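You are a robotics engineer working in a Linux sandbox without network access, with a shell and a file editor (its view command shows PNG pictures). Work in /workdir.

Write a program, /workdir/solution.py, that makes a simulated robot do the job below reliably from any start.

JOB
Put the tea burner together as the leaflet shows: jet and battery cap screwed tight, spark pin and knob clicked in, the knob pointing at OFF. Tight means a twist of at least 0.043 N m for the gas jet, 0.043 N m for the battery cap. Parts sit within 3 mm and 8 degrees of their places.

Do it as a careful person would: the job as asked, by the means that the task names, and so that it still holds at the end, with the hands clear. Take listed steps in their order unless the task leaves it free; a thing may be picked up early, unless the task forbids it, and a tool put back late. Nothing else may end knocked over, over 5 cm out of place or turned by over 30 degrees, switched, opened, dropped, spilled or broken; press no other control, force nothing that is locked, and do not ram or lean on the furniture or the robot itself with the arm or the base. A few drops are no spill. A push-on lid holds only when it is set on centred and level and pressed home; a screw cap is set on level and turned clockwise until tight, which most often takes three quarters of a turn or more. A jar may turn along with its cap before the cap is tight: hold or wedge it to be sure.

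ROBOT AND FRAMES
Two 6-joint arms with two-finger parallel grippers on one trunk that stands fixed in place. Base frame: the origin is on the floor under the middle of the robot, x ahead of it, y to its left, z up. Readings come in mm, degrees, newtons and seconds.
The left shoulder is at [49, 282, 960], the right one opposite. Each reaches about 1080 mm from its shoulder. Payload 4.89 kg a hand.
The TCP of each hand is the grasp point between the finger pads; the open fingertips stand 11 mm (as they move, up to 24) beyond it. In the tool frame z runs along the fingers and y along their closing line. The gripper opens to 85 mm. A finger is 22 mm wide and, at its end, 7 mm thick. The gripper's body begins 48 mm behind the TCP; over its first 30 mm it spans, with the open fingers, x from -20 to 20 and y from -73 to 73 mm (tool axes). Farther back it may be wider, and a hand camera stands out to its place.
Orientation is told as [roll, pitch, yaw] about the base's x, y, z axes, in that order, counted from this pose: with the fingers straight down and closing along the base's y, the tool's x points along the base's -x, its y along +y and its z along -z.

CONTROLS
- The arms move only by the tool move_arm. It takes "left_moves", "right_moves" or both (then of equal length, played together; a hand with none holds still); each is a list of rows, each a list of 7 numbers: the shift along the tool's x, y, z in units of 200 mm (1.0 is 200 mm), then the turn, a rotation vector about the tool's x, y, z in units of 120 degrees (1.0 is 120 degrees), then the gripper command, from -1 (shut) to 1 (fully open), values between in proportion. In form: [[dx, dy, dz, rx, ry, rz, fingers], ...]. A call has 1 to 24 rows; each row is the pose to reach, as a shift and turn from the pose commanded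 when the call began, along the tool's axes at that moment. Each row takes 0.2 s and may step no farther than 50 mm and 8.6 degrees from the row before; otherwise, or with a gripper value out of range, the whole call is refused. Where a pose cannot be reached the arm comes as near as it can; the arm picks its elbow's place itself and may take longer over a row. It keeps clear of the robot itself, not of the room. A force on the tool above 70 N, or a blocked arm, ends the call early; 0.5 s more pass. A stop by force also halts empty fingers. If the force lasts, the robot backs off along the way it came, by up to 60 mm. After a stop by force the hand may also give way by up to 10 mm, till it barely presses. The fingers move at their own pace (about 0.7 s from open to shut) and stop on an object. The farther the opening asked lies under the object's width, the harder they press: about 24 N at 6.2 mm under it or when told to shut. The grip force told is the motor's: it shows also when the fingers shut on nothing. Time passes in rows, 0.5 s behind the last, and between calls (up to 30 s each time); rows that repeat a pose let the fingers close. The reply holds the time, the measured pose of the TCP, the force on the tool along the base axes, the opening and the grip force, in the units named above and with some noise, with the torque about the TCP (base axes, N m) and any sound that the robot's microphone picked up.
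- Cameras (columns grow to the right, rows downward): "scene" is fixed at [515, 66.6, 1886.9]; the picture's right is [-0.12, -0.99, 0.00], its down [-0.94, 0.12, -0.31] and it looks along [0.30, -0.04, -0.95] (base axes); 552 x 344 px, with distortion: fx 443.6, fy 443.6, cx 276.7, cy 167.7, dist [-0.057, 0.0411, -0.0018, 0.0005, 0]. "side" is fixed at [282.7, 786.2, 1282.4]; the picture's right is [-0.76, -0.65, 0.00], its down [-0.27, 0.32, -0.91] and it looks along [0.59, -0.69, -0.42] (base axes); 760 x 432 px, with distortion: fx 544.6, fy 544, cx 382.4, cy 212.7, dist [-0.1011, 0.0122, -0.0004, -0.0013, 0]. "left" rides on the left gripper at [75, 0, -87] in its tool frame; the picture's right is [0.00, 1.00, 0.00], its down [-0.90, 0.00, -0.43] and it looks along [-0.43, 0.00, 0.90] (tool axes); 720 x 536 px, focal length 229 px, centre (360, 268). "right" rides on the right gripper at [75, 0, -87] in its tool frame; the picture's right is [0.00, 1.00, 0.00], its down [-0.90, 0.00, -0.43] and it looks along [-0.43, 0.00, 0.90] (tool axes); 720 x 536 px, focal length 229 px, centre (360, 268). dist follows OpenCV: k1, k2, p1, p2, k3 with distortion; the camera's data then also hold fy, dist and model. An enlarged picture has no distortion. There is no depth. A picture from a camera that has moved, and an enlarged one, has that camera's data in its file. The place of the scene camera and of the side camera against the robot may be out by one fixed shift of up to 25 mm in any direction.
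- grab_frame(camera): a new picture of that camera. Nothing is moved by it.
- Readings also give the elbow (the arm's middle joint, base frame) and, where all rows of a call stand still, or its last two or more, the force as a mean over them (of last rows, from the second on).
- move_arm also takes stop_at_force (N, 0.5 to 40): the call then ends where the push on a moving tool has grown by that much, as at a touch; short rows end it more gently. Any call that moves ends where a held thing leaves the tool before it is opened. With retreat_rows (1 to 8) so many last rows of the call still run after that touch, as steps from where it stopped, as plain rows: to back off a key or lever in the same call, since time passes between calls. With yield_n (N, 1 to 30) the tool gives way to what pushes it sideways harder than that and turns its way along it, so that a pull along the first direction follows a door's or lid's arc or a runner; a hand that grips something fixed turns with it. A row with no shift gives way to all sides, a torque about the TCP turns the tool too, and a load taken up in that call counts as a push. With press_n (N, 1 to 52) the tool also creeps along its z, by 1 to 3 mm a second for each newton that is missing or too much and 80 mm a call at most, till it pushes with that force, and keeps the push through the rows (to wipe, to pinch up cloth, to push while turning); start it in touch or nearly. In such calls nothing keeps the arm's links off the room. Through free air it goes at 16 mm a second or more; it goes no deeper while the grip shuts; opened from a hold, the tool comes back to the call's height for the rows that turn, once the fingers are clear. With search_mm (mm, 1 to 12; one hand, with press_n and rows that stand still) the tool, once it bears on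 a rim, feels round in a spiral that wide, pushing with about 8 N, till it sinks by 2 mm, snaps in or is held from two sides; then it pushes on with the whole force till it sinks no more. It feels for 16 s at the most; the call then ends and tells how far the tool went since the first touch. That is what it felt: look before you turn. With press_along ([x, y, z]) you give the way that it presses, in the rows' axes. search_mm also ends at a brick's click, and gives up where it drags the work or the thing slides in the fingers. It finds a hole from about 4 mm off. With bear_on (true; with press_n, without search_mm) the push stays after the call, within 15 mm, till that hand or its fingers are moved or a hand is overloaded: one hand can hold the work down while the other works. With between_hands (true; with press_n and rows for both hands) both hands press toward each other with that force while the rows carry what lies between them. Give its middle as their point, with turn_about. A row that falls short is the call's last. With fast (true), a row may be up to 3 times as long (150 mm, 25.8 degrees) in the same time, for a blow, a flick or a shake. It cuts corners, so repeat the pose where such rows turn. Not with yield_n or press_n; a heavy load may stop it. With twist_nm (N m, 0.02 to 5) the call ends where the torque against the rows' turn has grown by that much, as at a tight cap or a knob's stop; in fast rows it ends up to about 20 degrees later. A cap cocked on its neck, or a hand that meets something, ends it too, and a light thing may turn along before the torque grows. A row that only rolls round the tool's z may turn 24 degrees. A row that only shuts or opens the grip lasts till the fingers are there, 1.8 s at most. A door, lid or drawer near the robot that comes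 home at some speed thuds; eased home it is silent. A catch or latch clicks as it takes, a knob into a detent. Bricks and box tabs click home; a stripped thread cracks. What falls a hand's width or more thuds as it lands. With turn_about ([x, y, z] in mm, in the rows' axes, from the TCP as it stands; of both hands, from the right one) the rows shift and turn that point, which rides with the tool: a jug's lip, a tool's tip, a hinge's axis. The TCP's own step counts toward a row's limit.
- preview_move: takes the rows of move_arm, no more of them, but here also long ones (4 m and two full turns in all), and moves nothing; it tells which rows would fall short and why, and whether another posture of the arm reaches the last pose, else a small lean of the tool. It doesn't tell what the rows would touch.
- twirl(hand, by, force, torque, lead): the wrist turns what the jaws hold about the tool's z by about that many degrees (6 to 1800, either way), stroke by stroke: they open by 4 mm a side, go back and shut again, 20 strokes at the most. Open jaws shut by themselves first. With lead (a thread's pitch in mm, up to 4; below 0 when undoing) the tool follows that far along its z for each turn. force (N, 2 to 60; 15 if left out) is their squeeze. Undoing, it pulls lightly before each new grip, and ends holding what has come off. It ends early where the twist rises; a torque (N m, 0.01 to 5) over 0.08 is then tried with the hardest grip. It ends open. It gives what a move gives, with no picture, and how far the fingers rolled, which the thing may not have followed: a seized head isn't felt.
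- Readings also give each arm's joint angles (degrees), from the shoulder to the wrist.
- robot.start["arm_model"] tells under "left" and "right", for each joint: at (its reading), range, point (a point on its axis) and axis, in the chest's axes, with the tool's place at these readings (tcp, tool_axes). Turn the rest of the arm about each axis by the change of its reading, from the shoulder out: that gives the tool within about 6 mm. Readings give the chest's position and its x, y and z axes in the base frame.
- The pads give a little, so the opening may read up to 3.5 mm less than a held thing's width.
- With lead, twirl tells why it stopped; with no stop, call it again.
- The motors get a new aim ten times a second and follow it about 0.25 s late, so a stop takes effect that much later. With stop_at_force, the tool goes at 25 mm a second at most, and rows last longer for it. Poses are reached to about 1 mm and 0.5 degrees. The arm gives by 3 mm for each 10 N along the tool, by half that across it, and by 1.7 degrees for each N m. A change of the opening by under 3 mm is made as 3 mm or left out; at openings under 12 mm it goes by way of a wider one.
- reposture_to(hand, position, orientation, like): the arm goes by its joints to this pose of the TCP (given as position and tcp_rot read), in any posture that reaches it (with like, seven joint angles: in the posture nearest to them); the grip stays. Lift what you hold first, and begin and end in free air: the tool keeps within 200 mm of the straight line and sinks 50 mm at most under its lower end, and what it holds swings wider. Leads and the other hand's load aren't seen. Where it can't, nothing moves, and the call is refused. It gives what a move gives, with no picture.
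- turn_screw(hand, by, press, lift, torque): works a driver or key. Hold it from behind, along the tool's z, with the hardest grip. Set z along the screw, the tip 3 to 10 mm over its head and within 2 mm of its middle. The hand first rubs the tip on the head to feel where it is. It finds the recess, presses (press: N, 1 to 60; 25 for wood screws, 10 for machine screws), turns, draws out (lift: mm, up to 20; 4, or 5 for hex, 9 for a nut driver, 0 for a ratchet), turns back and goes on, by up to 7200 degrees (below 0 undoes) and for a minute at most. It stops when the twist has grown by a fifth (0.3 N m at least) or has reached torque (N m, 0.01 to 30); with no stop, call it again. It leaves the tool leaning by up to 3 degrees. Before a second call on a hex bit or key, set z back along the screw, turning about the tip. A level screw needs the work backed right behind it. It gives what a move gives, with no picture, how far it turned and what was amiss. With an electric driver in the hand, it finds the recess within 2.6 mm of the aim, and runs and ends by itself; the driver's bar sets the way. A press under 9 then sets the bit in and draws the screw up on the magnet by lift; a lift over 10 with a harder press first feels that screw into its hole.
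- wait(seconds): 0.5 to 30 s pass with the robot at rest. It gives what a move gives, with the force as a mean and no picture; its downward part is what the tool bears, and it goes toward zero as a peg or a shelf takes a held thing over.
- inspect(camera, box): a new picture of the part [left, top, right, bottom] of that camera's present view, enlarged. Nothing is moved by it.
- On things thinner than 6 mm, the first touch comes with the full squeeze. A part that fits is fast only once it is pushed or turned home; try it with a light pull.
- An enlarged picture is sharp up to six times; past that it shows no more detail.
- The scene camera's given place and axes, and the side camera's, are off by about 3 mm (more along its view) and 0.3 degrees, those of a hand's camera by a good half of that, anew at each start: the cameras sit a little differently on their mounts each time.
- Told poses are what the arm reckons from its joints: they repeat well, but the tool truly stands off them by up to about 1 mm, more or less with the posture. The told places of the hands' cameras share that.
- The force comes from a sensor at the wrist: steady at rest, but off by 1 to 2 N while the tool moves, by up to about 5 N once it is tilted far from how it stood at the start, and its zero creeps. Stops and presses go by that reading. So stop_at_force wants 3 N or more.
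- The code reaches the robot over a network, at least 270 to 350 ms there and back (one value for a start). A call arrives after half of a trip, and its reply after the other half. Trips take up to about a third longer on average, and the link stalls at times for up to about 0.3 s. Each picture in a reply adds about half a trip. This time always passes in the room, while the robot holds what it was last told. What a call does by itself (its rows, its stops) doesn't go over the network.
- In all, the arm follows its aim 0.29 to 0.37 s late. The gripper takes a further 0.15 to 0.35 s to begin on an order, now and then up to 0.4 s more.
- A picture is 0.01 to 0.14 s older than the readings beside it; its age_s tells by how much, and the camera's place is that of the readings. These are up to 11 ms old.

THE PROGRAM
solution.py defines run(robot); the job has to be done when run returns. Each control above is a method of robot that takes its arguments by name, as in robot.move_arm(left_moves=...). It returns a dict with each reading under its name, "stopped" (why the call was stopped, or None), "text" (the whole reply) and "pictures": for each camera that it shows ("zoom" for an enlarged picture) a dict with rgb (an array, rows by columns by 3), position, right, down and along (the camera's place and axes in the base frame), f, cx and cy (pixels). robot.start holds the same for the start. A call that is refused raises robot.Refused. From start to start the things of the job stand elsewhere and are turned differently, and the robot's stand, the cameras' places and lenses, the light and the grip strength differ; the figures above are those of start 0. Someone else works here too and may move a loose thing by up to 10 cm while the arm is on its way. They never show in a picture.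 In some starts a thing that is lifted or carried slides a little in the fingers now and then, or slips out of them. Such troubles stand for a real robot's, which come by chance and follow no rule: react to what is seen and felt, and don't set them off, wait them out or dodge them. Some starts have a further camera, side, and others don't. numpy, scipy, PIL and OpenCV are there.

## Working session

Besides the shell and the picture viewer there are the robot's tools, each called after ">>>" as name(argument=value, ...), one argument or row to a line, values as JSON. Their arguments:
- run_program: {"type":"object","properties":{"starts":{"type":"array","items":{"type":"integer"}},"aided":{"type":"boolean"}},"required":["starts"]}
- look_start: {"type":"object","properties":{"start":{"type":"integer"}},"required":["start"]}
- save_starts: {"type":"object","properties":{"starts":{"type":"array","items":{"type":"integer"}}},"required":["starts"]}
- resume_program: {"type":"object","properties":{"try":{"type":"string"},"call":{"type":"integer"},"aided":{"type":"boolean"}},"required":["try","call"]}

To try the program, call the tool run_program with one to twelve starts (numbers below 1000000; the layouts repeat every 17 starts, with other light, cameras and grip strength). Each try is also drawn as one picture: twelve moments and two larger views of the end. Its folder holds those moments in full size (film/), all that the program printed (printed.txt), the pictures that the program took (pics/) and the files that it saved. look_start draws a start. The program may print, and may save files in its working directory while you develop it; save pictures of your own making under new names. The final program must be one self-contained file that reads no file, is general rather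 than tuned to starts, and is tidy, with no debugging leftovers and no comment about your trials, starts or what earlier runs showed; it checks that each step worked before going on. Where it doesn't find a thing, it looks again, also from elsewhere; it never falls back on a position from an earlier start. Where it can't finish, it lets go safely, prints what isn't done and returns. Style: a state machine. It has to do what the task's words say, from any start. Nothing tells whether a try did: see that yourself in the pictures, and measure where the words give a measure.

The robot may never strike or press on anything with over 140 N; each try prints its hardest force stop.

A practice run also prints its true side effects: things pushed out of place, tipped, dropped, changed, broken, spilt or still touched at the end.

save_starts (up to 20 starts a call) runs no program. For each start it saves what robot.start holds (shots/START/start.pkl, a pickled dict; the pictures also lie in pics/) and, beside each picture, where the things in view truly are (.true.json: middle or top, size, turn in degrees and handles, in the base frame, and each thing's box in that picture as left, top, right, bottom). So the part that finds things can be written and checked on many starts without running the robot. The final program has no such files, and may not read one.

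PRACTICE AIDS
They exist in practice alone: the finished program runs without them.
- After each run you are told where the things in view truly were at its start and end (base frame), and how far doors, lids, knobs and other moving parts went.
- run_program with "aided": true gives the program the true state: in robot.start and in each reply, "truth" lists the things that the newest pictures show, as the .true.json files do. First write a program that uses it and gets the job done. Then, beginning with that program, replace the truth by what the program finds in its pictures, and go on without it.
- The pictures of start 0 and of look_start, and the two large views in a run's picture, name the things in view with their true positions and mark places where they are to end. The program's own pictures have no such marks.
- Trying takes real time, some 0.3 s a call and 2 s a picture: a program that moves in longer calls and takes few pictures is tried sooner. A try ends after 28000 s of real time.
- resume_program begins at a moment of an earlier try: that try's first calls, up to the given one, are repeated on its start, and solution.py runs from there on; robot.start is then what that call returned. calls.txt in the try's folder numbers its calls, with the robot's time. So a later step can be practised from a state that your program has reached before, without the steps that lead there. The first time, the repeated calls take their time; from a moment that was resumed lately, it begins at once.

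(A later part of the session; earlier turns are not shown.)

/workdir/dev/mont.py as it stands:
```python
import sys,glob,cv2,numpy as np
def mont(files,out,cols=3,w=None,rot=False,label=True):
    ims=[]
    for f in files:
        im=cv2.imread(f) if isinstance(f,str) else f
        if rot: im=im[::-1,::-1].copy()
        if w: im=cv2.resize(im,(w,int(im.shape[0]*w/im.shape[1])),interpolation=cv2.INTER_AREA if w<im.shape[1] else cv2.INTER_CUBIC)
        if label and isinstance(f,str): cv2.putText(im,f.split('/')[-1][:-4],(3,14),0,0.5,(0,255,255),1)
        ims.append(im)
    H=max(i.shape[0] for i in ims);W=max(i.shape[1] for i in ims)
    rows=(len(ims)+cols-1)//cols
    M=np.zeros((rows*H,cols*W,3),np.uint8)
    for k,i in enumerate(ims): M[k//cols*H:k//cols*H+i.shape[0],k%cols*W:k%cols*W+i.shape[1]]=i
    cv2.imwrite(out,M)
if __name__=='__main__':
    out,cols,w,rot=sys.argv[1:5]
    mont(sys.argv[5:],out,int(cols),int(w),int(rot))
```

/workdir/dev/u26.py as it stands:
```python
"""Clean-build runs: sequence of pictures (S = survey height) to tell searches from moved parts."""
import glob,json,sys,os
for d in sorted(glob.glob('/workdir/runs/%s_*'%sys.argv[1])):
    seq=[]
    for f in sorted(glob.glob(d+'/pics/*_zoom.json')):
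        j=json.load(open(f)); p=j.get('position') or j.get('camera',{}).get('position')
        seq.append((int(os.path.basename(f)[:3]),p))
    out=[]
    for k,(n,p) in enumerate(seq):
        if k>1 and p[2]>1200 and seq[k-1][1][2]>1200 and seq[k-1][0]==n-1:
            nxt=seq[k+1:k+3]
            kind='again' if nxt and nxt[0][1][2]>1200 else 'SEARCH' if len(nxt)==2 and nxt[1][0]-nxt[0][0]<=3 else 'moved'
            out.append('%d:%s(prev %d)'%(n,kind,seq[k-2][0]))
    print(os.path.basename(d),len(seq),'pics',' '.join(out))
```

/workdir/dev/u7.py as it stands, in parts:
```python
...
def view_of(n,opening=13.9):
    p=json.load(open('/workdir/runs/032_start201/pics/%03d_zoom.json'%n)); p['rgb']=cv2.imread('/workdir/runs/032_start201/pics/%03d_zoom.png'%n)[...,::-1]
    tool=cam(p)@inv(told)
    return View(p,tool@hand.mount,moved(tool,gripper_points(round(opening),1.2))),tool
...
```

>>> run_program(
  starts=[412,413,414,415,416,417,418,419,420,421,422,423],
)

```text
start 412: the program ran to its end; ended at 568 s after 264 calls; force stops 0; side effects: none; picture: runs/056_start412/film.png
truly, at the start (base frame, mm): tea burner body middle [876.0, -74.0, 785.0], turned -92.0 degrees; drip ring middle [974.0, -521.0, 748.0], turned 70.0 degrees; burner cup middle [956.0, -364.0, 756.0], turned 106.0 degrees; flame ring middle [744.0, -331.0, 748.0], turned 17.0 degrees; burner cap middle [854.0, -265.0, 746.0], turned -88.0 degrees; pan support middle [960.0, 335.0, 772.0], turned 55.0 degrees; tea pan trivet middle [768.0, 324.0, 750.0], turned 173.0 degrees; knob collar middle [714.0, -420.0, 744.0], turned 141.0 degrees; battery middle [744.0, 77.0, 765.0], turned 66.0 degrees; gas jet middle [792.0, -238.0, 746.0], turned -129.0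 degrees; spark pin middle [784.0, 131.0, 745.0], turned -113.0 degrees; gas knob middle [1063.0, 151.0, 753.0], turned -48.0 degrees; battery cap middle [924.0, 152.0, 752.0], turned 8.0 degrees; parts block middle [767.0, 167.0, 751.0], turned -99.0 degrees
truly, at the end (base frame, mm): tea burner body middle [876.0, -74.0, 785.0], turned -92.0 degrees; drip ring middle [898.0, -75.0, 818.0], turned -92.0 degrees; burner cup middle [898.0, -76.0, 830.0], turned 118.0 degrees; flame ring middle [899.0, -76.0, 848.0], turned 30.0 degrees; burner cap middle [899.0, -77.0, 856.0], turned -91.0 degrees; pan support middle [899.0, -76.0, 842.0], turned -2.0 degrees; tea pan trivet middle [900.0, -76.0, 877.0], turned 178.0 degrees; knob collar middle [763.0, -130.0, 814.0], turned 169.0 degrees; battery middle [767.0, -5.0, 807.0], turned 109.0 degrees; gas jet middle [898.0, -75.0, 829.0], turned -62.0 degrees; spark pin middle [934.0, -77.0, 831.0], turned -81.0 degrees; gas knob middle [763.0, -130.0, 832.0], turned -94.0 degrees; battery cap middle [768.0, -5.0, 826.0], turned 156.0 degrees
The tea burner is put together.

start 413: the program ran to its end; ended at 566 s after 263 calls; force stops 0; side effects: none; picture: runs/056_start413/film.png
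truly, at the start (base frame, mm): tea burner body middle [888.0, -100.0, 785.0], turned -90.0 degrees; drip ring middle [978.0, -436.0, 748.0], turned -10.0 degrees; burner cup middle [813.0, -498.0, 756.0], turned 117.0 degrees; flame ring middle [942.0, -288.0, 748.0], turned -65.0 degrees; burner cap middle [832.0, -367.0, 746.0], turned 9.0 degrees; pan support middle [1102.0, 149.0, 772.0], turned -127.0 degrees; tea pan trivet middle [851.0, 278.0, 750.0], turned -9.0 degrees; knob collar middle [721.0, -483.0, 744.0], turned 131.0 degrees; battery middle [693.0, -7.0, 765.0], turned -22.0 degrees; gas jet middle [701.0, -249.0, 746.0], turned 133.0 degrees; spark pin middle [780.0, 66.0, 745.0], turned -101.0 degrees; gas knob middle [945.0, 87.0, 753.0], turned 78.0 degrees; battery cap middle [900.0, 152.0, 752.0], turned 69.0 degrees; parts block middle [751.0, 95.0, 751.0], turned -71.0 degrees
truly, at the end (base frame, mm): tea burner body middle [887.0, -100.0, 785.0], turned -90.0 degrees; drip ring middle [909.0, -100.0, 818.0], turned -90.0 degrees; burner cup middle [909.0, -101.0, 830.0], turned 147.0 degrees; flame ring middle [910.0, -101.0, 848.0], turned -95.0 degrees; burner cap middle [910.0, -101.0, 856.0], turned 24.0 degrees; pan support middle [909.0, -101.0, 842.0], turned 179.0 degrees; tea pan trivet middle [910.0, -100.0, 877.0], turned 0.0 degrees; knob collar middle [776.0, -161.0, 814.0], turned 161.0 degrees; battery middle [777.0, -35.0, 807.0], turned -37.0 degrees; gas jet middle [910.0, -100.0, 829.0], turned -120.0 degrees; spark pin middle [946.0, -100.0, 831.0], turned 176.0 degrees; gas knob middle [777.0, -160.0, 832.0], turned -90.0 degrees; battery cap middle [777.0, -35.0, 826.0], turned -158.0 degrees
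The tea burner is put together.

start 414: the program ran to its end; ended at 518 s after 241 calls; force stops 0; side effects: none; picture: runs/056_start414/film.png
truly, at the start (base frame, mm): tea burner body middle [854.0, -104.0, 785.0], turned -95.0 degrees; drip ring middle [1027.0, -475.0, 748.0], turned 171.0 degrees; burner cup middle [850.0, -304.0, 756.0], turned 41.0 degrees; flame ring middle [719.0, -368.0, 748.0], turned -61.0 degrees; burner cap middle [848.0, -503.0, 746.0], turned -130.0 degrees; pan support middle [915.0, 335.0, 772.0], turned 8.0 degrees; tea pan trivet middle [717.0, 237.0, 750.0], turned 79.0 degrees; knob collar middle [734.0, -281.0, 744.0], turned 85.0 degrees; battery middle [661.0, 39.0, 765.0], turned -6.0 degrees; gas jet middle [649.0, -329.0, 746.0], turned 5.0 degrees; spark pin middle [797.0, 87.0, 745.0], turned -156.0 degrees; gas knob middle [964.0, 87.0, 753.0], turned -65.0 degrees; battery cap middle [877.0, 152.0, 752.0], turned 45.0 degrees; parts block middle [737.0, 113.0, 751.0], turned -119.0 degrees
truly, at the end (base frame, mm): tea burner body middle [854.0, -104.0, 785.0], turned -95.0 degrees; drip ring middle [876.0, -106.0, 818.0], turned -94.0 degrees; burner cup middle [876.0, -107.0, 830.0], turned 52.0 degrees; flame ring middle [876.0, -107.0, 848.0], turned -45.0 degrees; burner cap middle [877.0, -106.0, 856.0], turned -104.0 degrees; pan support middle [876.0, -107.0, 842.0], turned -5.0 degrees; tea pan trivet middle [877.0, -107.0, 877.0], turned -5.0 degrees; knob collar middle [738.0, -155.0, 814.0], turned 51.0 degrees; battery middle [749.0, -30.0, 807.0], turned -11.0 degrees; gas jet middle [876.0, -106.0, 829.0], turned -170.0 degrees; spark pin middle [912.0, -109.0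, 830.0], turned -153.0 degrees; gas knob middle [739.0, -155.0, 832.0], turned -95.0 degrees; battery cap middle [749.0, -30.0, 826.0], turned 176.0 degrees
The tea burner is put together.

start 415: the program ran to its end; ended at 550 s after 255 calls; force stops 0; side effects: none; picture: runs/056_start415/film.png
truly, at the start (base frame, mm): tea burner body middle [882.0, -7.0, 785.0], turned -91.0 degrees; drip ring middle [1025.0, -364.0, 748.0], turned -176.0 degrees; burner cup middle [821.0, -379.0, 756.0], turned 19.0 degrees; flame ring middle [874.0, -215.0, 748.0], turned -39.0 degrees; burner cap middle [762.0, -279.0, 746.0], turned -86.0 degrees; pan support middle [1012.0, 349.0, 772.0], turned 92.0 degrees; tea pan trivet middle [832.0, 386.0, 750.0], turned 30.0 degrees; knob collar middle [792.0, -525.0, 744.0], turned 171.0 degrees; battery middle [695.0, 29.0, 765.0], turned 83.0 degrees; gas jet middle [762.0, -165.0, 746.0], turned -78.0 degrees; spark pin middle [850.0, 208.0, 745.0], turned -107.0 degrees; gas knob middle [963.0, 167.0, 753.0], turned 12.0 degrees; battery cap middle [897.0, 185.0, 752.0], turned 112.0 degrees; parts block middle [789.0, 199.0, 751.0], turned -86.0 degrees
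truly, at the end (base frame, mm): tea burner body middle [881.0, -7.0, 785.0], turned -90.0 degrees; drip ring middle [904.0, -9.0, 818.0], turned -91.0 degrees; burner cup middle [904.0, -7.0, 830.0], turned 48.0 degrees; flame ring middle [904.0, -7.0, 848.0], turned -10.0 degrees; burner cap middle [903.0, -7.0, 856.0], turned -71.0 degrees; pan support middle [904.0, -8.0, 842.0], turned 89.0 degrees; tea pan trivet middle [904.0, -8.0, 877.0], turned 0.0 degrees; knob collar middle [770.0, -67.0, 814.0], turned -159.0 degrees; battery middle [771.0, 59.0, 807.0], turned 82.0 degrees; gas jet middle [904.0, -8.0, 829.0], turned -76.0 degrees; spark pin middle [940.0, -8.0, 831.0], turned -174.0 degrees; gas knob middle [770.0, -66.0, 832.0], turned -89.0 degrees; battery cap middle [771.0, 59.0, 826.0], turned -114.0 degrees
The tea burner is put together.

start 416: the program ran to its end; ended at 551 s after 248 calls; force stops 0; side effects: none; picture: runs/056_start416/film.png
truly, at the start (base frame, mm): tea burner body middle [855.0, -52.0, 785.0], turned -86.0 degrees; drip ring middle [775.0, -433.0, 748.0], turned 172.0 degrees; burner cup middle [972.0, -324.0, 756.0], turned 150.0 degrees; flame ring middle [921.0, -420.0, 748.0], turned 39.0 degrees; burner cap middle [810.0, -249.0, 746.0], turned -72.0 degrees; pan support middle [1074.0, 327.0, 772.0], turned 179.0 degrees; tea pan trivet middle [807.0, 308.0, 750.0], turned 111.0 degrees; knob collar middle [715.0, -306.0, 744.0], turned -154.0 degrees; battery middle [663.0, -22.0, 765.0], turned 58.0 degrees; gas jet middle [655.0, -306.0, 746.0], turned 168.0 degrees; spark pin middle [788.0, 123.0, 745.0], turned 142.0 degrees; gas knob middle [1008.0, 140.0, 753.0], turned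 -58.0 degrees; battery cap middle [866.0, 151.0, 752.0], turned -100.0 degrees; parts block middle [720.0, 140.0, 751.0], turned -94.0 degrees
truly, at the end (base frame, mm): tea burner body middle [855.0, -52.0, 785.0], turned -86.0 degrees; drip ring middle [877.0, -51.0, 818.0], turned -86.0 degrees; burner cup middle [878.0, -51.0, 830.0], turned 168.0 degrees; flame ring middle [878.0, -51.0, 848.0], turned 73.0 degrees; burner cap middle [877.0, -51.0, 856.0], turned -53.0 degrees; pan support middle [878.0, -51.0, 842.0], turned -176.0 degrees; tea pan trivet middle [879.0, -51.0, 877.0], turned 94.0 degrees; knob collar middle [748.0, -119.0, 814.0], turned -135.0 degrees; battery middle [741.0, 5.0, 807.0], turned 61.0 degrees; gas jet middle [878.0, -51.0, 829.0], turned -116.0 degrees; spark pin middle [913.0, -48.0, 830.0], turned 124.0 degrees; gas knob middle [749.0, -119.0, 832.0], turned -86.0 degrees; battery cap middle [741.0, 5.0, 826.0], turned 55.0 degrees
The tea burner is put together.

start 417: the program ran to its end; ended at 504 s after 238 calls; force stops 0; side effects: none; picture: runs/056_start417/film.png
truly, at the start (base frame, mm): tea burner body middle [862.0, -16.0, 785.0], turned -96.0 degrees; drip ring middle [975.0, -369.0, 748.0], turned -179.0 degrees; burner cup middle [975.0, -208.0, 756.0], turned 102.0 degrees; flame ring middle [644.0, -270.0, 748.0], turned 116.0 degrees; burner cap middle [805.0, -270.0, 746.0], turned 33.0 degrees; pan support middle [924.0, 433.0, 772.0], turned 141.0 degrees; tea pan trivet middle [706.0, 344.0, 750.0], turned 67.0 degrees; knob collar middle [817.0, -491.0, 744.0], turned -38.0 degrees; battery middle [648.0, 117.0, 765.0], turned -122.0 degrees; gas jet middle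 [716.0, -261.0, 746.0], turned 21.0 degrees; spark pin middle [747.0, 176.0, 745.0], turned -108.0 degrees; gas knob middle [874.0, 173.0, 753.0], turned 174.0 degrees; battery cap middle [848.0, 246.0, 752.0], turned -142.0 degrees; parts block middle [685.0, 193.0, 751.0], turned -83.0 degrees
truly, at the end (base frame, mm): tea burner body middle [862.0, -16.0, 785.0], turned -96.0 degrees; drip ring middle [884.0, -20.0, 818.0], turned -95.0 degrees; burner cup middle [884.0, -19.0, 830.0], turned 96.0 degrees; flame ring middle [885.0, -19.0, 848.0], turned 140.0 degrees; burner cap middle [885.0, -20.0, 856.0], turned 57.0 degrees; pan support middle [884.0, -19.0, 842.0], turned 174.0 degrees; tea pan trivet middle [885.0, -19.0, 877.0], turned 84.0 degrees; knob collar middle [745.0, -64.0, 814.0], turned 1.0 degrees; battery middle [758.0, 60.0, 807.0], turned -127.0 degrees; gas jet middle [884.0, -19.0, 829.0], turned 113.0 degrees; spark pin middle [920.0, -23.0, 831.0], turned -158.0 degrees; gas knob middle [746.0, -64.0, 832.0], turned -96.0 degrees; battery cap middle [759.0, 60.0, 826.0], turned 3.0 degrees
The tea burner is put together.

start 418: the program ran to its end; ended at 472 s after 221 calls; force stops 0; side effects: none; picture: runs/056_start418/film.png
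truly, at the start (base frame, mm): tea burner body middle [841.0, -125.0, 785.0], turned -93.0 degrees; drip ring middle [896.0, -484.0, 748.0], turned -5.0 degrees; burner cup middle [956.0, -309.0, 756.0], turned 138.0 degrees; flame ring middle [677.0, -314.0, 748.0], turned 142.0 degrees; burner cap middle [770.0, -377.0, 746.0], turned 159.0 degrees; pan support middle [885.0, 232.0, 772.0], turned -155.0 degrees; tea pan trivet middle [655.0, 231.0, 750.0], turned -67.0 degrees; knob collar middle [756.0, -512.0, 744.0], turned -156.0 degrees; battery middle [642.0, 13.0, 765.0], turned -60.0 degrees; gas jet middle [647.0, -213.0, 746.0], turned 151.0 degrees; spark pin middle [694.0, 134.0, 745.0], turned 23.0 degrees; gas knob middle [950.0, 66.0, 753.0], turned -33.0 degrees; battery cap middle [886.0, 75.0, 752.0], turned 148.0 degrees; parts block middle [702.0, 91.0, 751.0], turned -96.0 degrees
truly, at the end (base frame, mm): tea burner body middle [841.0, -125.0, 785.0], turned -93.0 degrees; drip ring middle [863.0, -127.0, 818.0], turned -94.0 degrees; burner cup middle [863.0, -126.0, 830.0], turned 104.0 degrees; flame ring middle [864.0, -126.0, 848.0], turned 154.0 degrees; burner cap middle [864.0, -127.0, 856.0], turned 170.0 degrees; pan support middle [863.0, -127.0, 842.0], turned 176.0 degrees; tea pan trivet middle [864.0, -127.0, 877.0], turned 176.0 degrees; knob collar middle [727.0, -178.0, 814.0], turned -129.0 degrees; battery middle [734.0, -54.0, 807.0], turned -79.0 degrees; gas jet middle [863.0, -127.0, 829.0], turned -49.0 degrees; spark pin middle [899.0, -129.0, 831.0], turned 171.0 degrees; gas knob middle [727.0, -178.0, 832.0], turned -95.0 degrees; battery cap middle [734.0, -54.0, 826.0], turned -64.0 degrees
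The tea burner is put together.

start 419: the program ran to its end; ended at 483 s after 220 calls; force stops 0; side effects: none; picture: runs/056_start419/film.png
truly, at the start (base frame, mm): tea burner body middle [845.0, -99.0, 785.0], turned -87.0 degrees; drip ring middle [901.0, -468.0, 748.0], turned 85.0 degrees; burner cup middle [746.0, -293.0, 756.0], turned -15.0 degrees; flame ring middle [725.0, -478.0, 748.0], turned -28.0 degrees; burner cap middle [885.0, -307.0, 746.0], turned -88.0 degrees; pan support middle [863.0, 255.0, 772.0], turned 3.0 degrees; tea pan trivet middle [682.0, 225.0, 750.0], turned -123.0 degrees; knob collar middle [709.0, -571.0, 744.0], turned -168.0 degrees; battery middle [712.0, 110.0, 765.0], turned -10.0 degrees; gas jet middle [754.0, -379.0, 746.0], turned 147.0 degrees; spark pin middle [737.0, 111.0, 745.0], turned 75.0 degrees; gas knob middle [1049.0, 66.0, 753.0], turned -161.0 degrees; battery cap middle [822.0, 108.0, 752.0], turned -134.0 degrees; parts block middle [705.0, 78.0, 751.0], turned -93.0 degrees
truly, at the end (base frame, mm): tea burner body middle [844.0, -99.0, 785.0], turned -87.0 degrees; drip ring middle [866.0, -98.0, 818.0], turned -88.0 degrees; burner cup middle [867.0, -99.0, 830.0], turned 2.0 degrees; flame ring middle [868.0, -99.0, 848.0], turned 4.0 degrees; burner cap middle [868.0, -99.0, 856.0], turned -71.0 degrees; pan support middle [867.0, -99.0, 842.0], turned 3.0 degrees; tea pan trivet middle [868.0, -99.0, 877.0], turned -178.0 degrees; knob collar middle [736.0, -164.0, 814.0], turned -120.0 degrees; battery middle [731.0, -39.0, 807.0], turned -22.0 degrees; gas jet middle [867.0, -98.0, 829.0], turned -43.0 degrees; spark pin middle [903.0, -97.0,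 830.0], turned 95.0 degrees; gas knob middle [737.0, -164.0, 832.0], turned -86.0 degrees; battery cap middle [731.0, -39.0, 826.0], turned 18.0 degrees
The tea burner is put together.

start 420: the program ran to its end; ended at 485 s after 224 calls; force stops 0; side effects: none; picture: runs/056_start420/film.png
truly, at the start (base frame, mm): tea burner body middle [857.0, -69.0, 785.0], turned -94.0 degrees; drip ring middle [870.0, -437.0, 748.0], turned -43.0 degrees; burner cup middle [947.0, -272.0, 756.0], turned -141.0 degrees; flame ring middle [791.0, -262.0, 748.0], turned -178.0 degrees; burner cap middle [697.0, -300.0, 746.0], turned -59.0 degrees; pan support middle [976.0, 346.0, 772.0], turned 126.0 degrees; tea pan trivet middle [780.0, 354.0, 750.0], turned 108.0 degrees; knob collar middle [698.0, -430.0, 744.0], turned 77.0 degrees; battery middle [676.0, -27.0, 765.0], turned -93.0 degrees; gas jet middle [660.0, -228.0, 746.0], turned -51.0 degrees; spark pin middle [768.0, 189.0, 745.0], turned 81.0 degrees; gas knob middle [968.0, 153.0, 753.0], turned -2.0 degrees; battery cap middle [905.0, 117.0, 752.0], turned 34.0 degrees; parts block middle [725.0, 130.0, 751.0], turned -90.0 degrees
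truly, at the end (base frame, mm): tea burner body middle [857.0, -69.0, 785.0], turned -94.0 degrees; drip ring middle [878.0, -71.0, 818.0], turned -94.0 degrees; burner cup middle [879.0, -70.0, 830.0], turned -130.0 degrees; flame ring middle [879.0, -70.0, 848.0], turned -167.0 degrees; burner cap middle [880.0, -70.0, 856.0], turned -49.0 degrees; pan support middle [880.0, -70.0, 842.0], turned 176.0 degrees; tea pan trivet middle [880.0, -70.0, 877.0], turned 86.0 degrees; knob collar middle [742.0, -121.0, 814.0], turned 103.0 degrees; battery middle [751.0, 4.0, 807.0], turned -82.0 degrees; gas jet middle [879.0, -70.0, 829.0], turned 71.0 degrees; spark pin middle [915.0, -73.0, 831.0], turned 177.0 degrees; gas knob middle [742.0, -121.0, 832.0], turned -92.0 degrees; battery cap middle [751.0, 4.0, 826.0], turned -177.0 degrees
The tea burner is put together.

start 421: the program ran to its end; ended at 475 s after 221 calls; force stops 0; side effects: none; picture: runs/056_start421/film.png
truly, at the start (base frame, mm): tea burner body middle [858.0, -20.0, 785.0], turned -93.0 degrees; drip ring middle [1041.0, -381.0, 748.0], turned 166.0 degrees; burner cup middle [783.0, -239.0, 756.0], turned -155.0 degrees; flame ring middle [786.0, -347.0, 748.0], turned 13.0 degrees; burner cap middle [893.0, -203.0, 746.0], turned 95.0 degrees; pan support middle [874.0, 352.0, 772.0], turned 166.0 degrees; tea pan trivet middle [688.0, 341.0, 750.0], turned 81.0 degrees; knob collar middle [863.0, -466.0, 744.0], turned -69.0 degrees; battery middle [654.0, 105.0, 765.0], turned -110.0 degrees; gas jet middle [676.0, -2.0, 746.0], turned 124.0 degrees; spark pin middle [765.0, 195.0, 774.0], turned -86.0 degrees; gas knob middle [982.0, 202.0, 753.0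], turned -80.0 degrees; battery cap middle [850.0, 170.0, 752.0], turned -29.0 degrees; parts block middle [740.0, 193.0, 751.0], turned -86.0 degrees
truly, at the end (base frame, mm): tea burner body middle [858.0, -20.0, 785.0], turned -93.0 degrees; drip ring middle [881.0, -22.0, 818.0], turned -93.0 degrees; burner cup middle [881.0, -22.0, 830.0], turned -127.0 degrees; flame ring middle [881.0, -21.0, 848.0], turned 40.0 degrees; burner cap middle [882.0, -21.0, 856.0], turned 61.0 degrees; pan support middle [882.0, -21.0, 842.0], turned 177.0 degrees; tea pan trivet middle [882.0, -21.0, 877.0], turned 87.0 degrees; knob collar middle [744.0, -75.0, 814.0], turned -41.0 degrees; battery middle [750.0, 50.0, 807.0], turned -113.0 degrees; gas jet middle [881.0, -21.0, 829.0], turned -123.0 degrees; spark pin middle [917.0, -23.0, 831.0], turned -93.0 degrees; gas knob middle [745.0, -75.0, 832.0], turned -92.0 degrees; battery cap middle [751.0, 50.0, 826.0], turned 119.0 degrees
The tea burner is put together.

start 422: the program ran to its end; ended at 546 s after 260 calls; force stops 0; side effects: none; picture: runs/056_start422/film.png
truly, at the start (base frame, mm): tea burner body middle [859.0, -174.0, 785.0], turned -89.0 degrees; drip ring middle [1018.0, -501.0, 748.0], turned -138.0 degrees; burner cup middle [816.0, -350.0, 756.0], turned -134.0 degrees; flame ring middle [692.0, -495.0, 748.0], turned -143.0 degrees; burner cap middle [829.0, -445.0, 746.0], turned -94.0 degrees; pan support middle [927.0, 235.0, 772.0], turned -82.0 degrees; tea pan trivet middle [697.0, 191.0, 750.0], turned -93.0 degrees; knob collar middle [794.0, -564.0, 744.0], turned -28.0 degrees; battery middle [681.0, -25.0, 765.0], turned 43.0 degrees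; gas jet middle [692.0, -424.0, 746.0], turned 103.0 degrees; spark pin middle [852.0, 57.0, 745.0], turned 158.0 degrees; gas knob middle [984.0, -13.0, 753.0], turned 41.0 degrees; battery cap middle [871.0, -10.0, 752.0], turned -176.0 degrees; parts block middle [799.0, 79.0, 751.0], turned -106.0 degrees
truly, at the end (base frame, mm): tea burner body middle [859.0, -174.0, 785.0], turned -89.0 degrees; drip ring middle [880.0, -174.0, 818.0], turned -89.0 degrees; burner cup middle [881.0, -174.0, 830.0], turned -72.0 degrees; flame ring middle [881.0, -174.0, 848.0], turned -126.0 degrees; burner cap middle [881.0, -175.0, 856.0], turned -77.0 degrees; pan support middle [881.0, -175.0, 842.0], turned -88.0 degrees; tea pan trivet middle [882.0, -174.0, 877.0], turned -178.0 degrees; knob collar middle [749.0, -237.0, 814.0], turned -12.0 degrees; battery middle [746.0, -112.0, 807.0], turned 44.0 degrees; gas jet middle [881.0, -174.0, 829.0], turned -104.0 degrees; gas knob middle [750.0, -237.0, 832.0], turned -89.0 degrees; battery cap middle [747.0, -112.0, 826.0], turned -9.0 degrees
The tea burner is put together.

start 423: the program ran to its end; ended at 492 s after 227 calls; force stops 0; side effects: none; picture: runs/056_start423/film.png
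truly, at the start (base frame, mm): tea burner body middle [874.0, -88.0, 785.0], turned -89.0 degrees; drip ring middle [913.0, -513.0, 748.0], turned -180.0 degrees; burner cup middle [859.0, -379.0, 756.0], turned -6.0 degrees; flame ring middle [673.0, -367.0, 748.0], turned 42.0 degrees; burner cap middle [782.0, -334.0, 746.0], turned -8.0 degrees; pan support middle [953.0, 329.0, 772.0], turned -129.0 degrees; tea pan trivet middle [760.0, 247.0, 750.0], turned -83.0 degrees; knob collar middle [782.0, -408.0, 744.0], turned 81.0 degrees; battery middle [692.0, 146.0, 765.0], turned -4.0 degrees; gas jet middle [669.0, -160.0, 746.0], turned 66.0 degrees; spark pin middle [828.0, 90.0, 745.0], turned 123.0 degrees; gas knob middle [1019.0, 100.0, 753.0], turned -169.0 degrees; battery cap middle [898.0, 145.0, 752.0], turned -14.0 degrees; parts block middle [725.0, 80.0, 751.0], turned -90.0 degrees
truly, at the end (base frame, mm): tea burner body middle [874.0, -88.0, 785.0], turned -89.0 degrees; drip ring middle [896.0, -88.0, 818.0], turned -89.0 degrees; burner cup middle [896.0, -88.0, 830.0], turned 11.0 degrees; flame ring middle [896.0, -88.0, 848.0], turned 73.0 degrees; burner cap middle [896.0, -89.0, 856.0], turned 8.0 degrees; pan support middle [897.0, -88.0, 842.0], turned -179.0 degrees; tea pan trivet middle [897.0, -88.0, 877.0], turned -89.0 degrees; knob collar middle [764.0, -149.0, 814.0], turned 117.0 degrees; battery middle [761.0, -25.0, 807.0], turned -18.0 degrees; gas jet middle [896.0, -88.0, 829.0], turned 121.0 degrees; spark pin middle [932.0, -87.0, 830.0], turned -176.0 degrees; gas knob middle [764.0, -150.0, 832.0], turned -89.0 degrees; battery cap middle [762.0, -25.0, 826.0], turned 137.0 degrees
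The tea burner is put together.
```

```bash
cd /workdir; python3 dev/u26.py 056; echo; awk '$1>=40 && $1<=55' runs/055_start402/calls.txt | tr '\n' ';'; echo; ls runs/056_start422/pics | grep zoom.png | tr '\n' ' ' | sed 's/_zoom.png//g'; echo; python3 - <<'E'
import math
K='drip cup flame cap support trivet collar battery jet pin knob bcap'.split()
R={412:((876,-74,-92),[(898,-75),(898,-76),(899,-76),(899,-77),(899,-76),(900,-76),(763,-130),(767,-5),(898,-75),(934,-77),(763,-130),(768,-5)],-94,-92),
413:((887,-100,-90),[(909,-100),(909,-101),(910,-101),(910,-101),(909,-101),(910,-100),(776,-161),(777,-35),(910,-100),(946,-100),(777,-160),(777,-35)],-90,-90),
414:((854,-104,-95),[(876,-106),(876,-107),(876,-107),(877,-106),(876,-107),(877,-107),(738,-155),(749,-30),(876,-106),(912,-109),(739,-155),(749,-30)],-95,-94),
415:((881,-7,-90),[(904,-9),(904,-7),(904,-7),(903,-7),(904,-8),(904,-8),(770,-67),(771,59),(904,-8),(940,-8),(770,-66),(771,59)],-89,-91),
416:((855,-52,-86),[(877,-51),(878,-51),(878,-51),(877,-51),(878,-51),(879,-51),(748,-119),(741,5),(878,-51),(913,-48),(749,-119),(741,5)],-86,-86),
417:((862,-16,-96),[(884,-20),(884,-19),(885,-19),(885,-20),(884,-19),(885,-19),(745,-64),(758,60),(884,-19),(920,-23),(746,-64),(759,60)],-96,-95),
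418:((841,-125,-93),[(863,-127),(863,-126),(864,-126),(864,-127),(863,-127),(864,-127),(727,-178),(734,-54),(863,-127),(899,-129),(727,-178),(734,-54)],-95,-94),
419:((844,-99,-87),[(866,-98),(867,-99),(868,-99),(868,-99),(867,-99),(868,-99),(736,-164),(731,-39),(867,-98),(903,-97),(737,-164),(731,-39)],-86,-88),
420:((857,-69,-94),[(878,-71),(879,-70),(879,-70),(880,-70),(880,-70),(880,-70),(742,-121),(751,4),(879,-70),(915,-73),(742,-121),(751,4)],-92,-94),
421:((858,-20,-93),[(881,-22),(881,-22),(881,-21),(882,-21),(882,-21),(882,-21),(744,-75),(750,50),(881,-21),(917,-23),(745,-75),(751,50)],-92,-93),
422:((859,-174,-89),[(880,-174),(881,-174),(881,-174),(881,-175),(881,-175),(882,-174),(749,-237),(746,-112),(881,-174),None,(750,-237),(747,-112)],-89,-89),
423:((874,-88,-89),[(896,-88),(896,-88),(896,-88),(896,-89),(897,-88),(897,-88),(764,-149),(761,-25),(896,-88),(932,-87),(764,-150),(762,-25)],-89,-89)}
N=dict(pin=(58.5,0),collar=(-110.5,-60),knob=(-110.5,-60),battery=(-110.5,65),bcap=(-110.5,65))
for s,((x,y,t),P,k,d) in R.items():
    a=math.radians(t+90); e={}
    for n,p in zip(K,P):
        if p:
            u,v=N.get(n,(22.5,0)); e[n]=math.hypot(p[0]-x-u*math.cos(a)+v*math.sin(a),p[1]-y-u*math.sin(a)-v*math.cos(a))
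    w=max(e,key=e.get); print(s,'worst %s %.1f mm'%(w,e[w]),'knob',k-t,'drip',d-t)
E
md5sum solution.py runs/056_start423/solution.py runs/055_start400/solution.py
```

```text
056_start412 58 pics 18:moved(prev 13)
056_start413 56 pics 273:moved(prev 269)
056_start414 53 pics 
056_start415 55 pics 202:moved(prev 198)
056_start416 55 pics 194:moved(prev 189)
056_start417 52 pics 
056_start418 51 pics 
056_start419 51 pics 
056_start420 50 pics 
056_start421 50 pics 
056_start422 53 pics 
056_start423 51 pics 

40 123.4 s move_arm;41 125.1 s move_arm;42 126.5 s move_arm;43 126.9 s inspect;44 129.5 s preview_move;45 132.9 s move_arm;46 133.3 s inspect;47 137.7 s move_arm;48 139.6 s move_arm;49 142.0 s move_arm;50 143.9 s move_arm;51 145.5 s move_arm;52 148.8 s move_arm;53 151.6 s move_arm;54 152.0 s inspect;55 152.7 s inspect;
003 004 014 021 022 059 063 068 069 075 080 093 105 109 110 118 122 127 128 134 137 142 143 148 151 156 157 163 167 172 173 178 183 187 188 194 197 201 202 208 231 243 248 249 255 258 263 264 269 273 279 280 302 
412 worst cap 2.3 mm knob -2 drip 0
413 worst cup 1.1 mm knob 0 drip 0
414 worst trivet 1.2 mm knob 0 drip 1
415 worst drip 2.1 mm knob 1 drip -1
416 worst trivet 1.7 mm knob 0 drip 0
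417 worst cap 1.8 mm knob 0 drip 1
418 worst collar 1.2 mm knob -2 drip -1
419 worst flame 1.9 mm knob 1 drip -1
420 worst drip 1.5 mm knob 2 drip 0
421 worst cap 1.5 mm knob 1 drip 0
422 worst battery 1.7 mm knob 0 drip 0
423 worst cap 1.5 mm knob 0 drip 0
2cc8b12d3d4ccf29da769b28db6cd81b  solution.py
2cc8b12d3d4ccf29da769b28db6cd81b  runs/056_start423/solution.py
2cc8b12d3d4ccf29da769b28db6cd81b  runs/055_start400/solution.py
```

```bash
cd /workdir/runs; python3 - <<'E'
import sys; sys.path.insert(0,'../dev')
from mont import mont
import cv2
L=[('055_start400',126),('055_start402',145),('055_start404',110),('055_start406',13),('056_start412',13),('056_start413',269),('056_start415',198),('056_start416',189),('056_start422',118),('056_start422',134),('056_start422',255),('056_start422',302)]
ims=[]
for r,n in L:
    im=cv2.imread('%s/pics/%03d_zoom.png'%(r,n))[::-1,::-1].copy(); im=cv2.resize(im,(320,238),interpolation=cv2.INTER_AREA)
    cv2.putText(im,'%s #%d'%(r[-3:],n),(3,14),0,0.5,(0,255,255),1); ims.append(im)
mont(ims,'/tmp/m2.png',4)
E
```

```text
(no output)
```

View /tmp/m2.png

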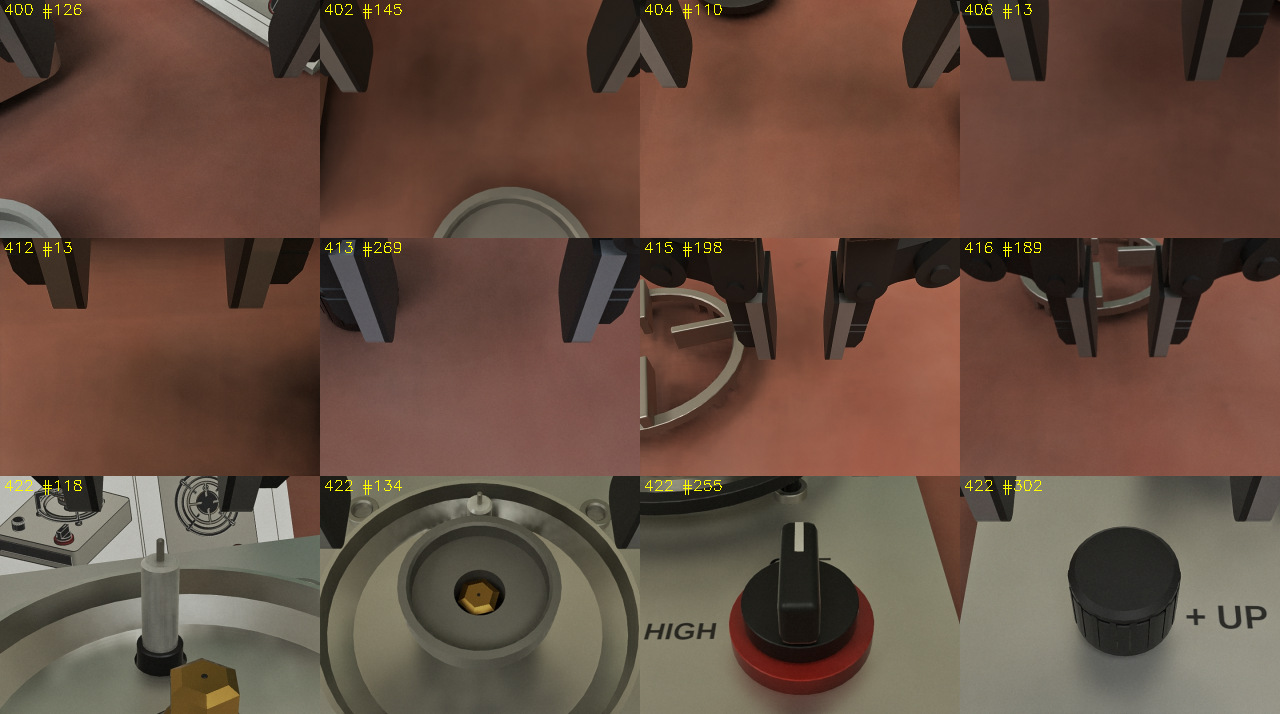

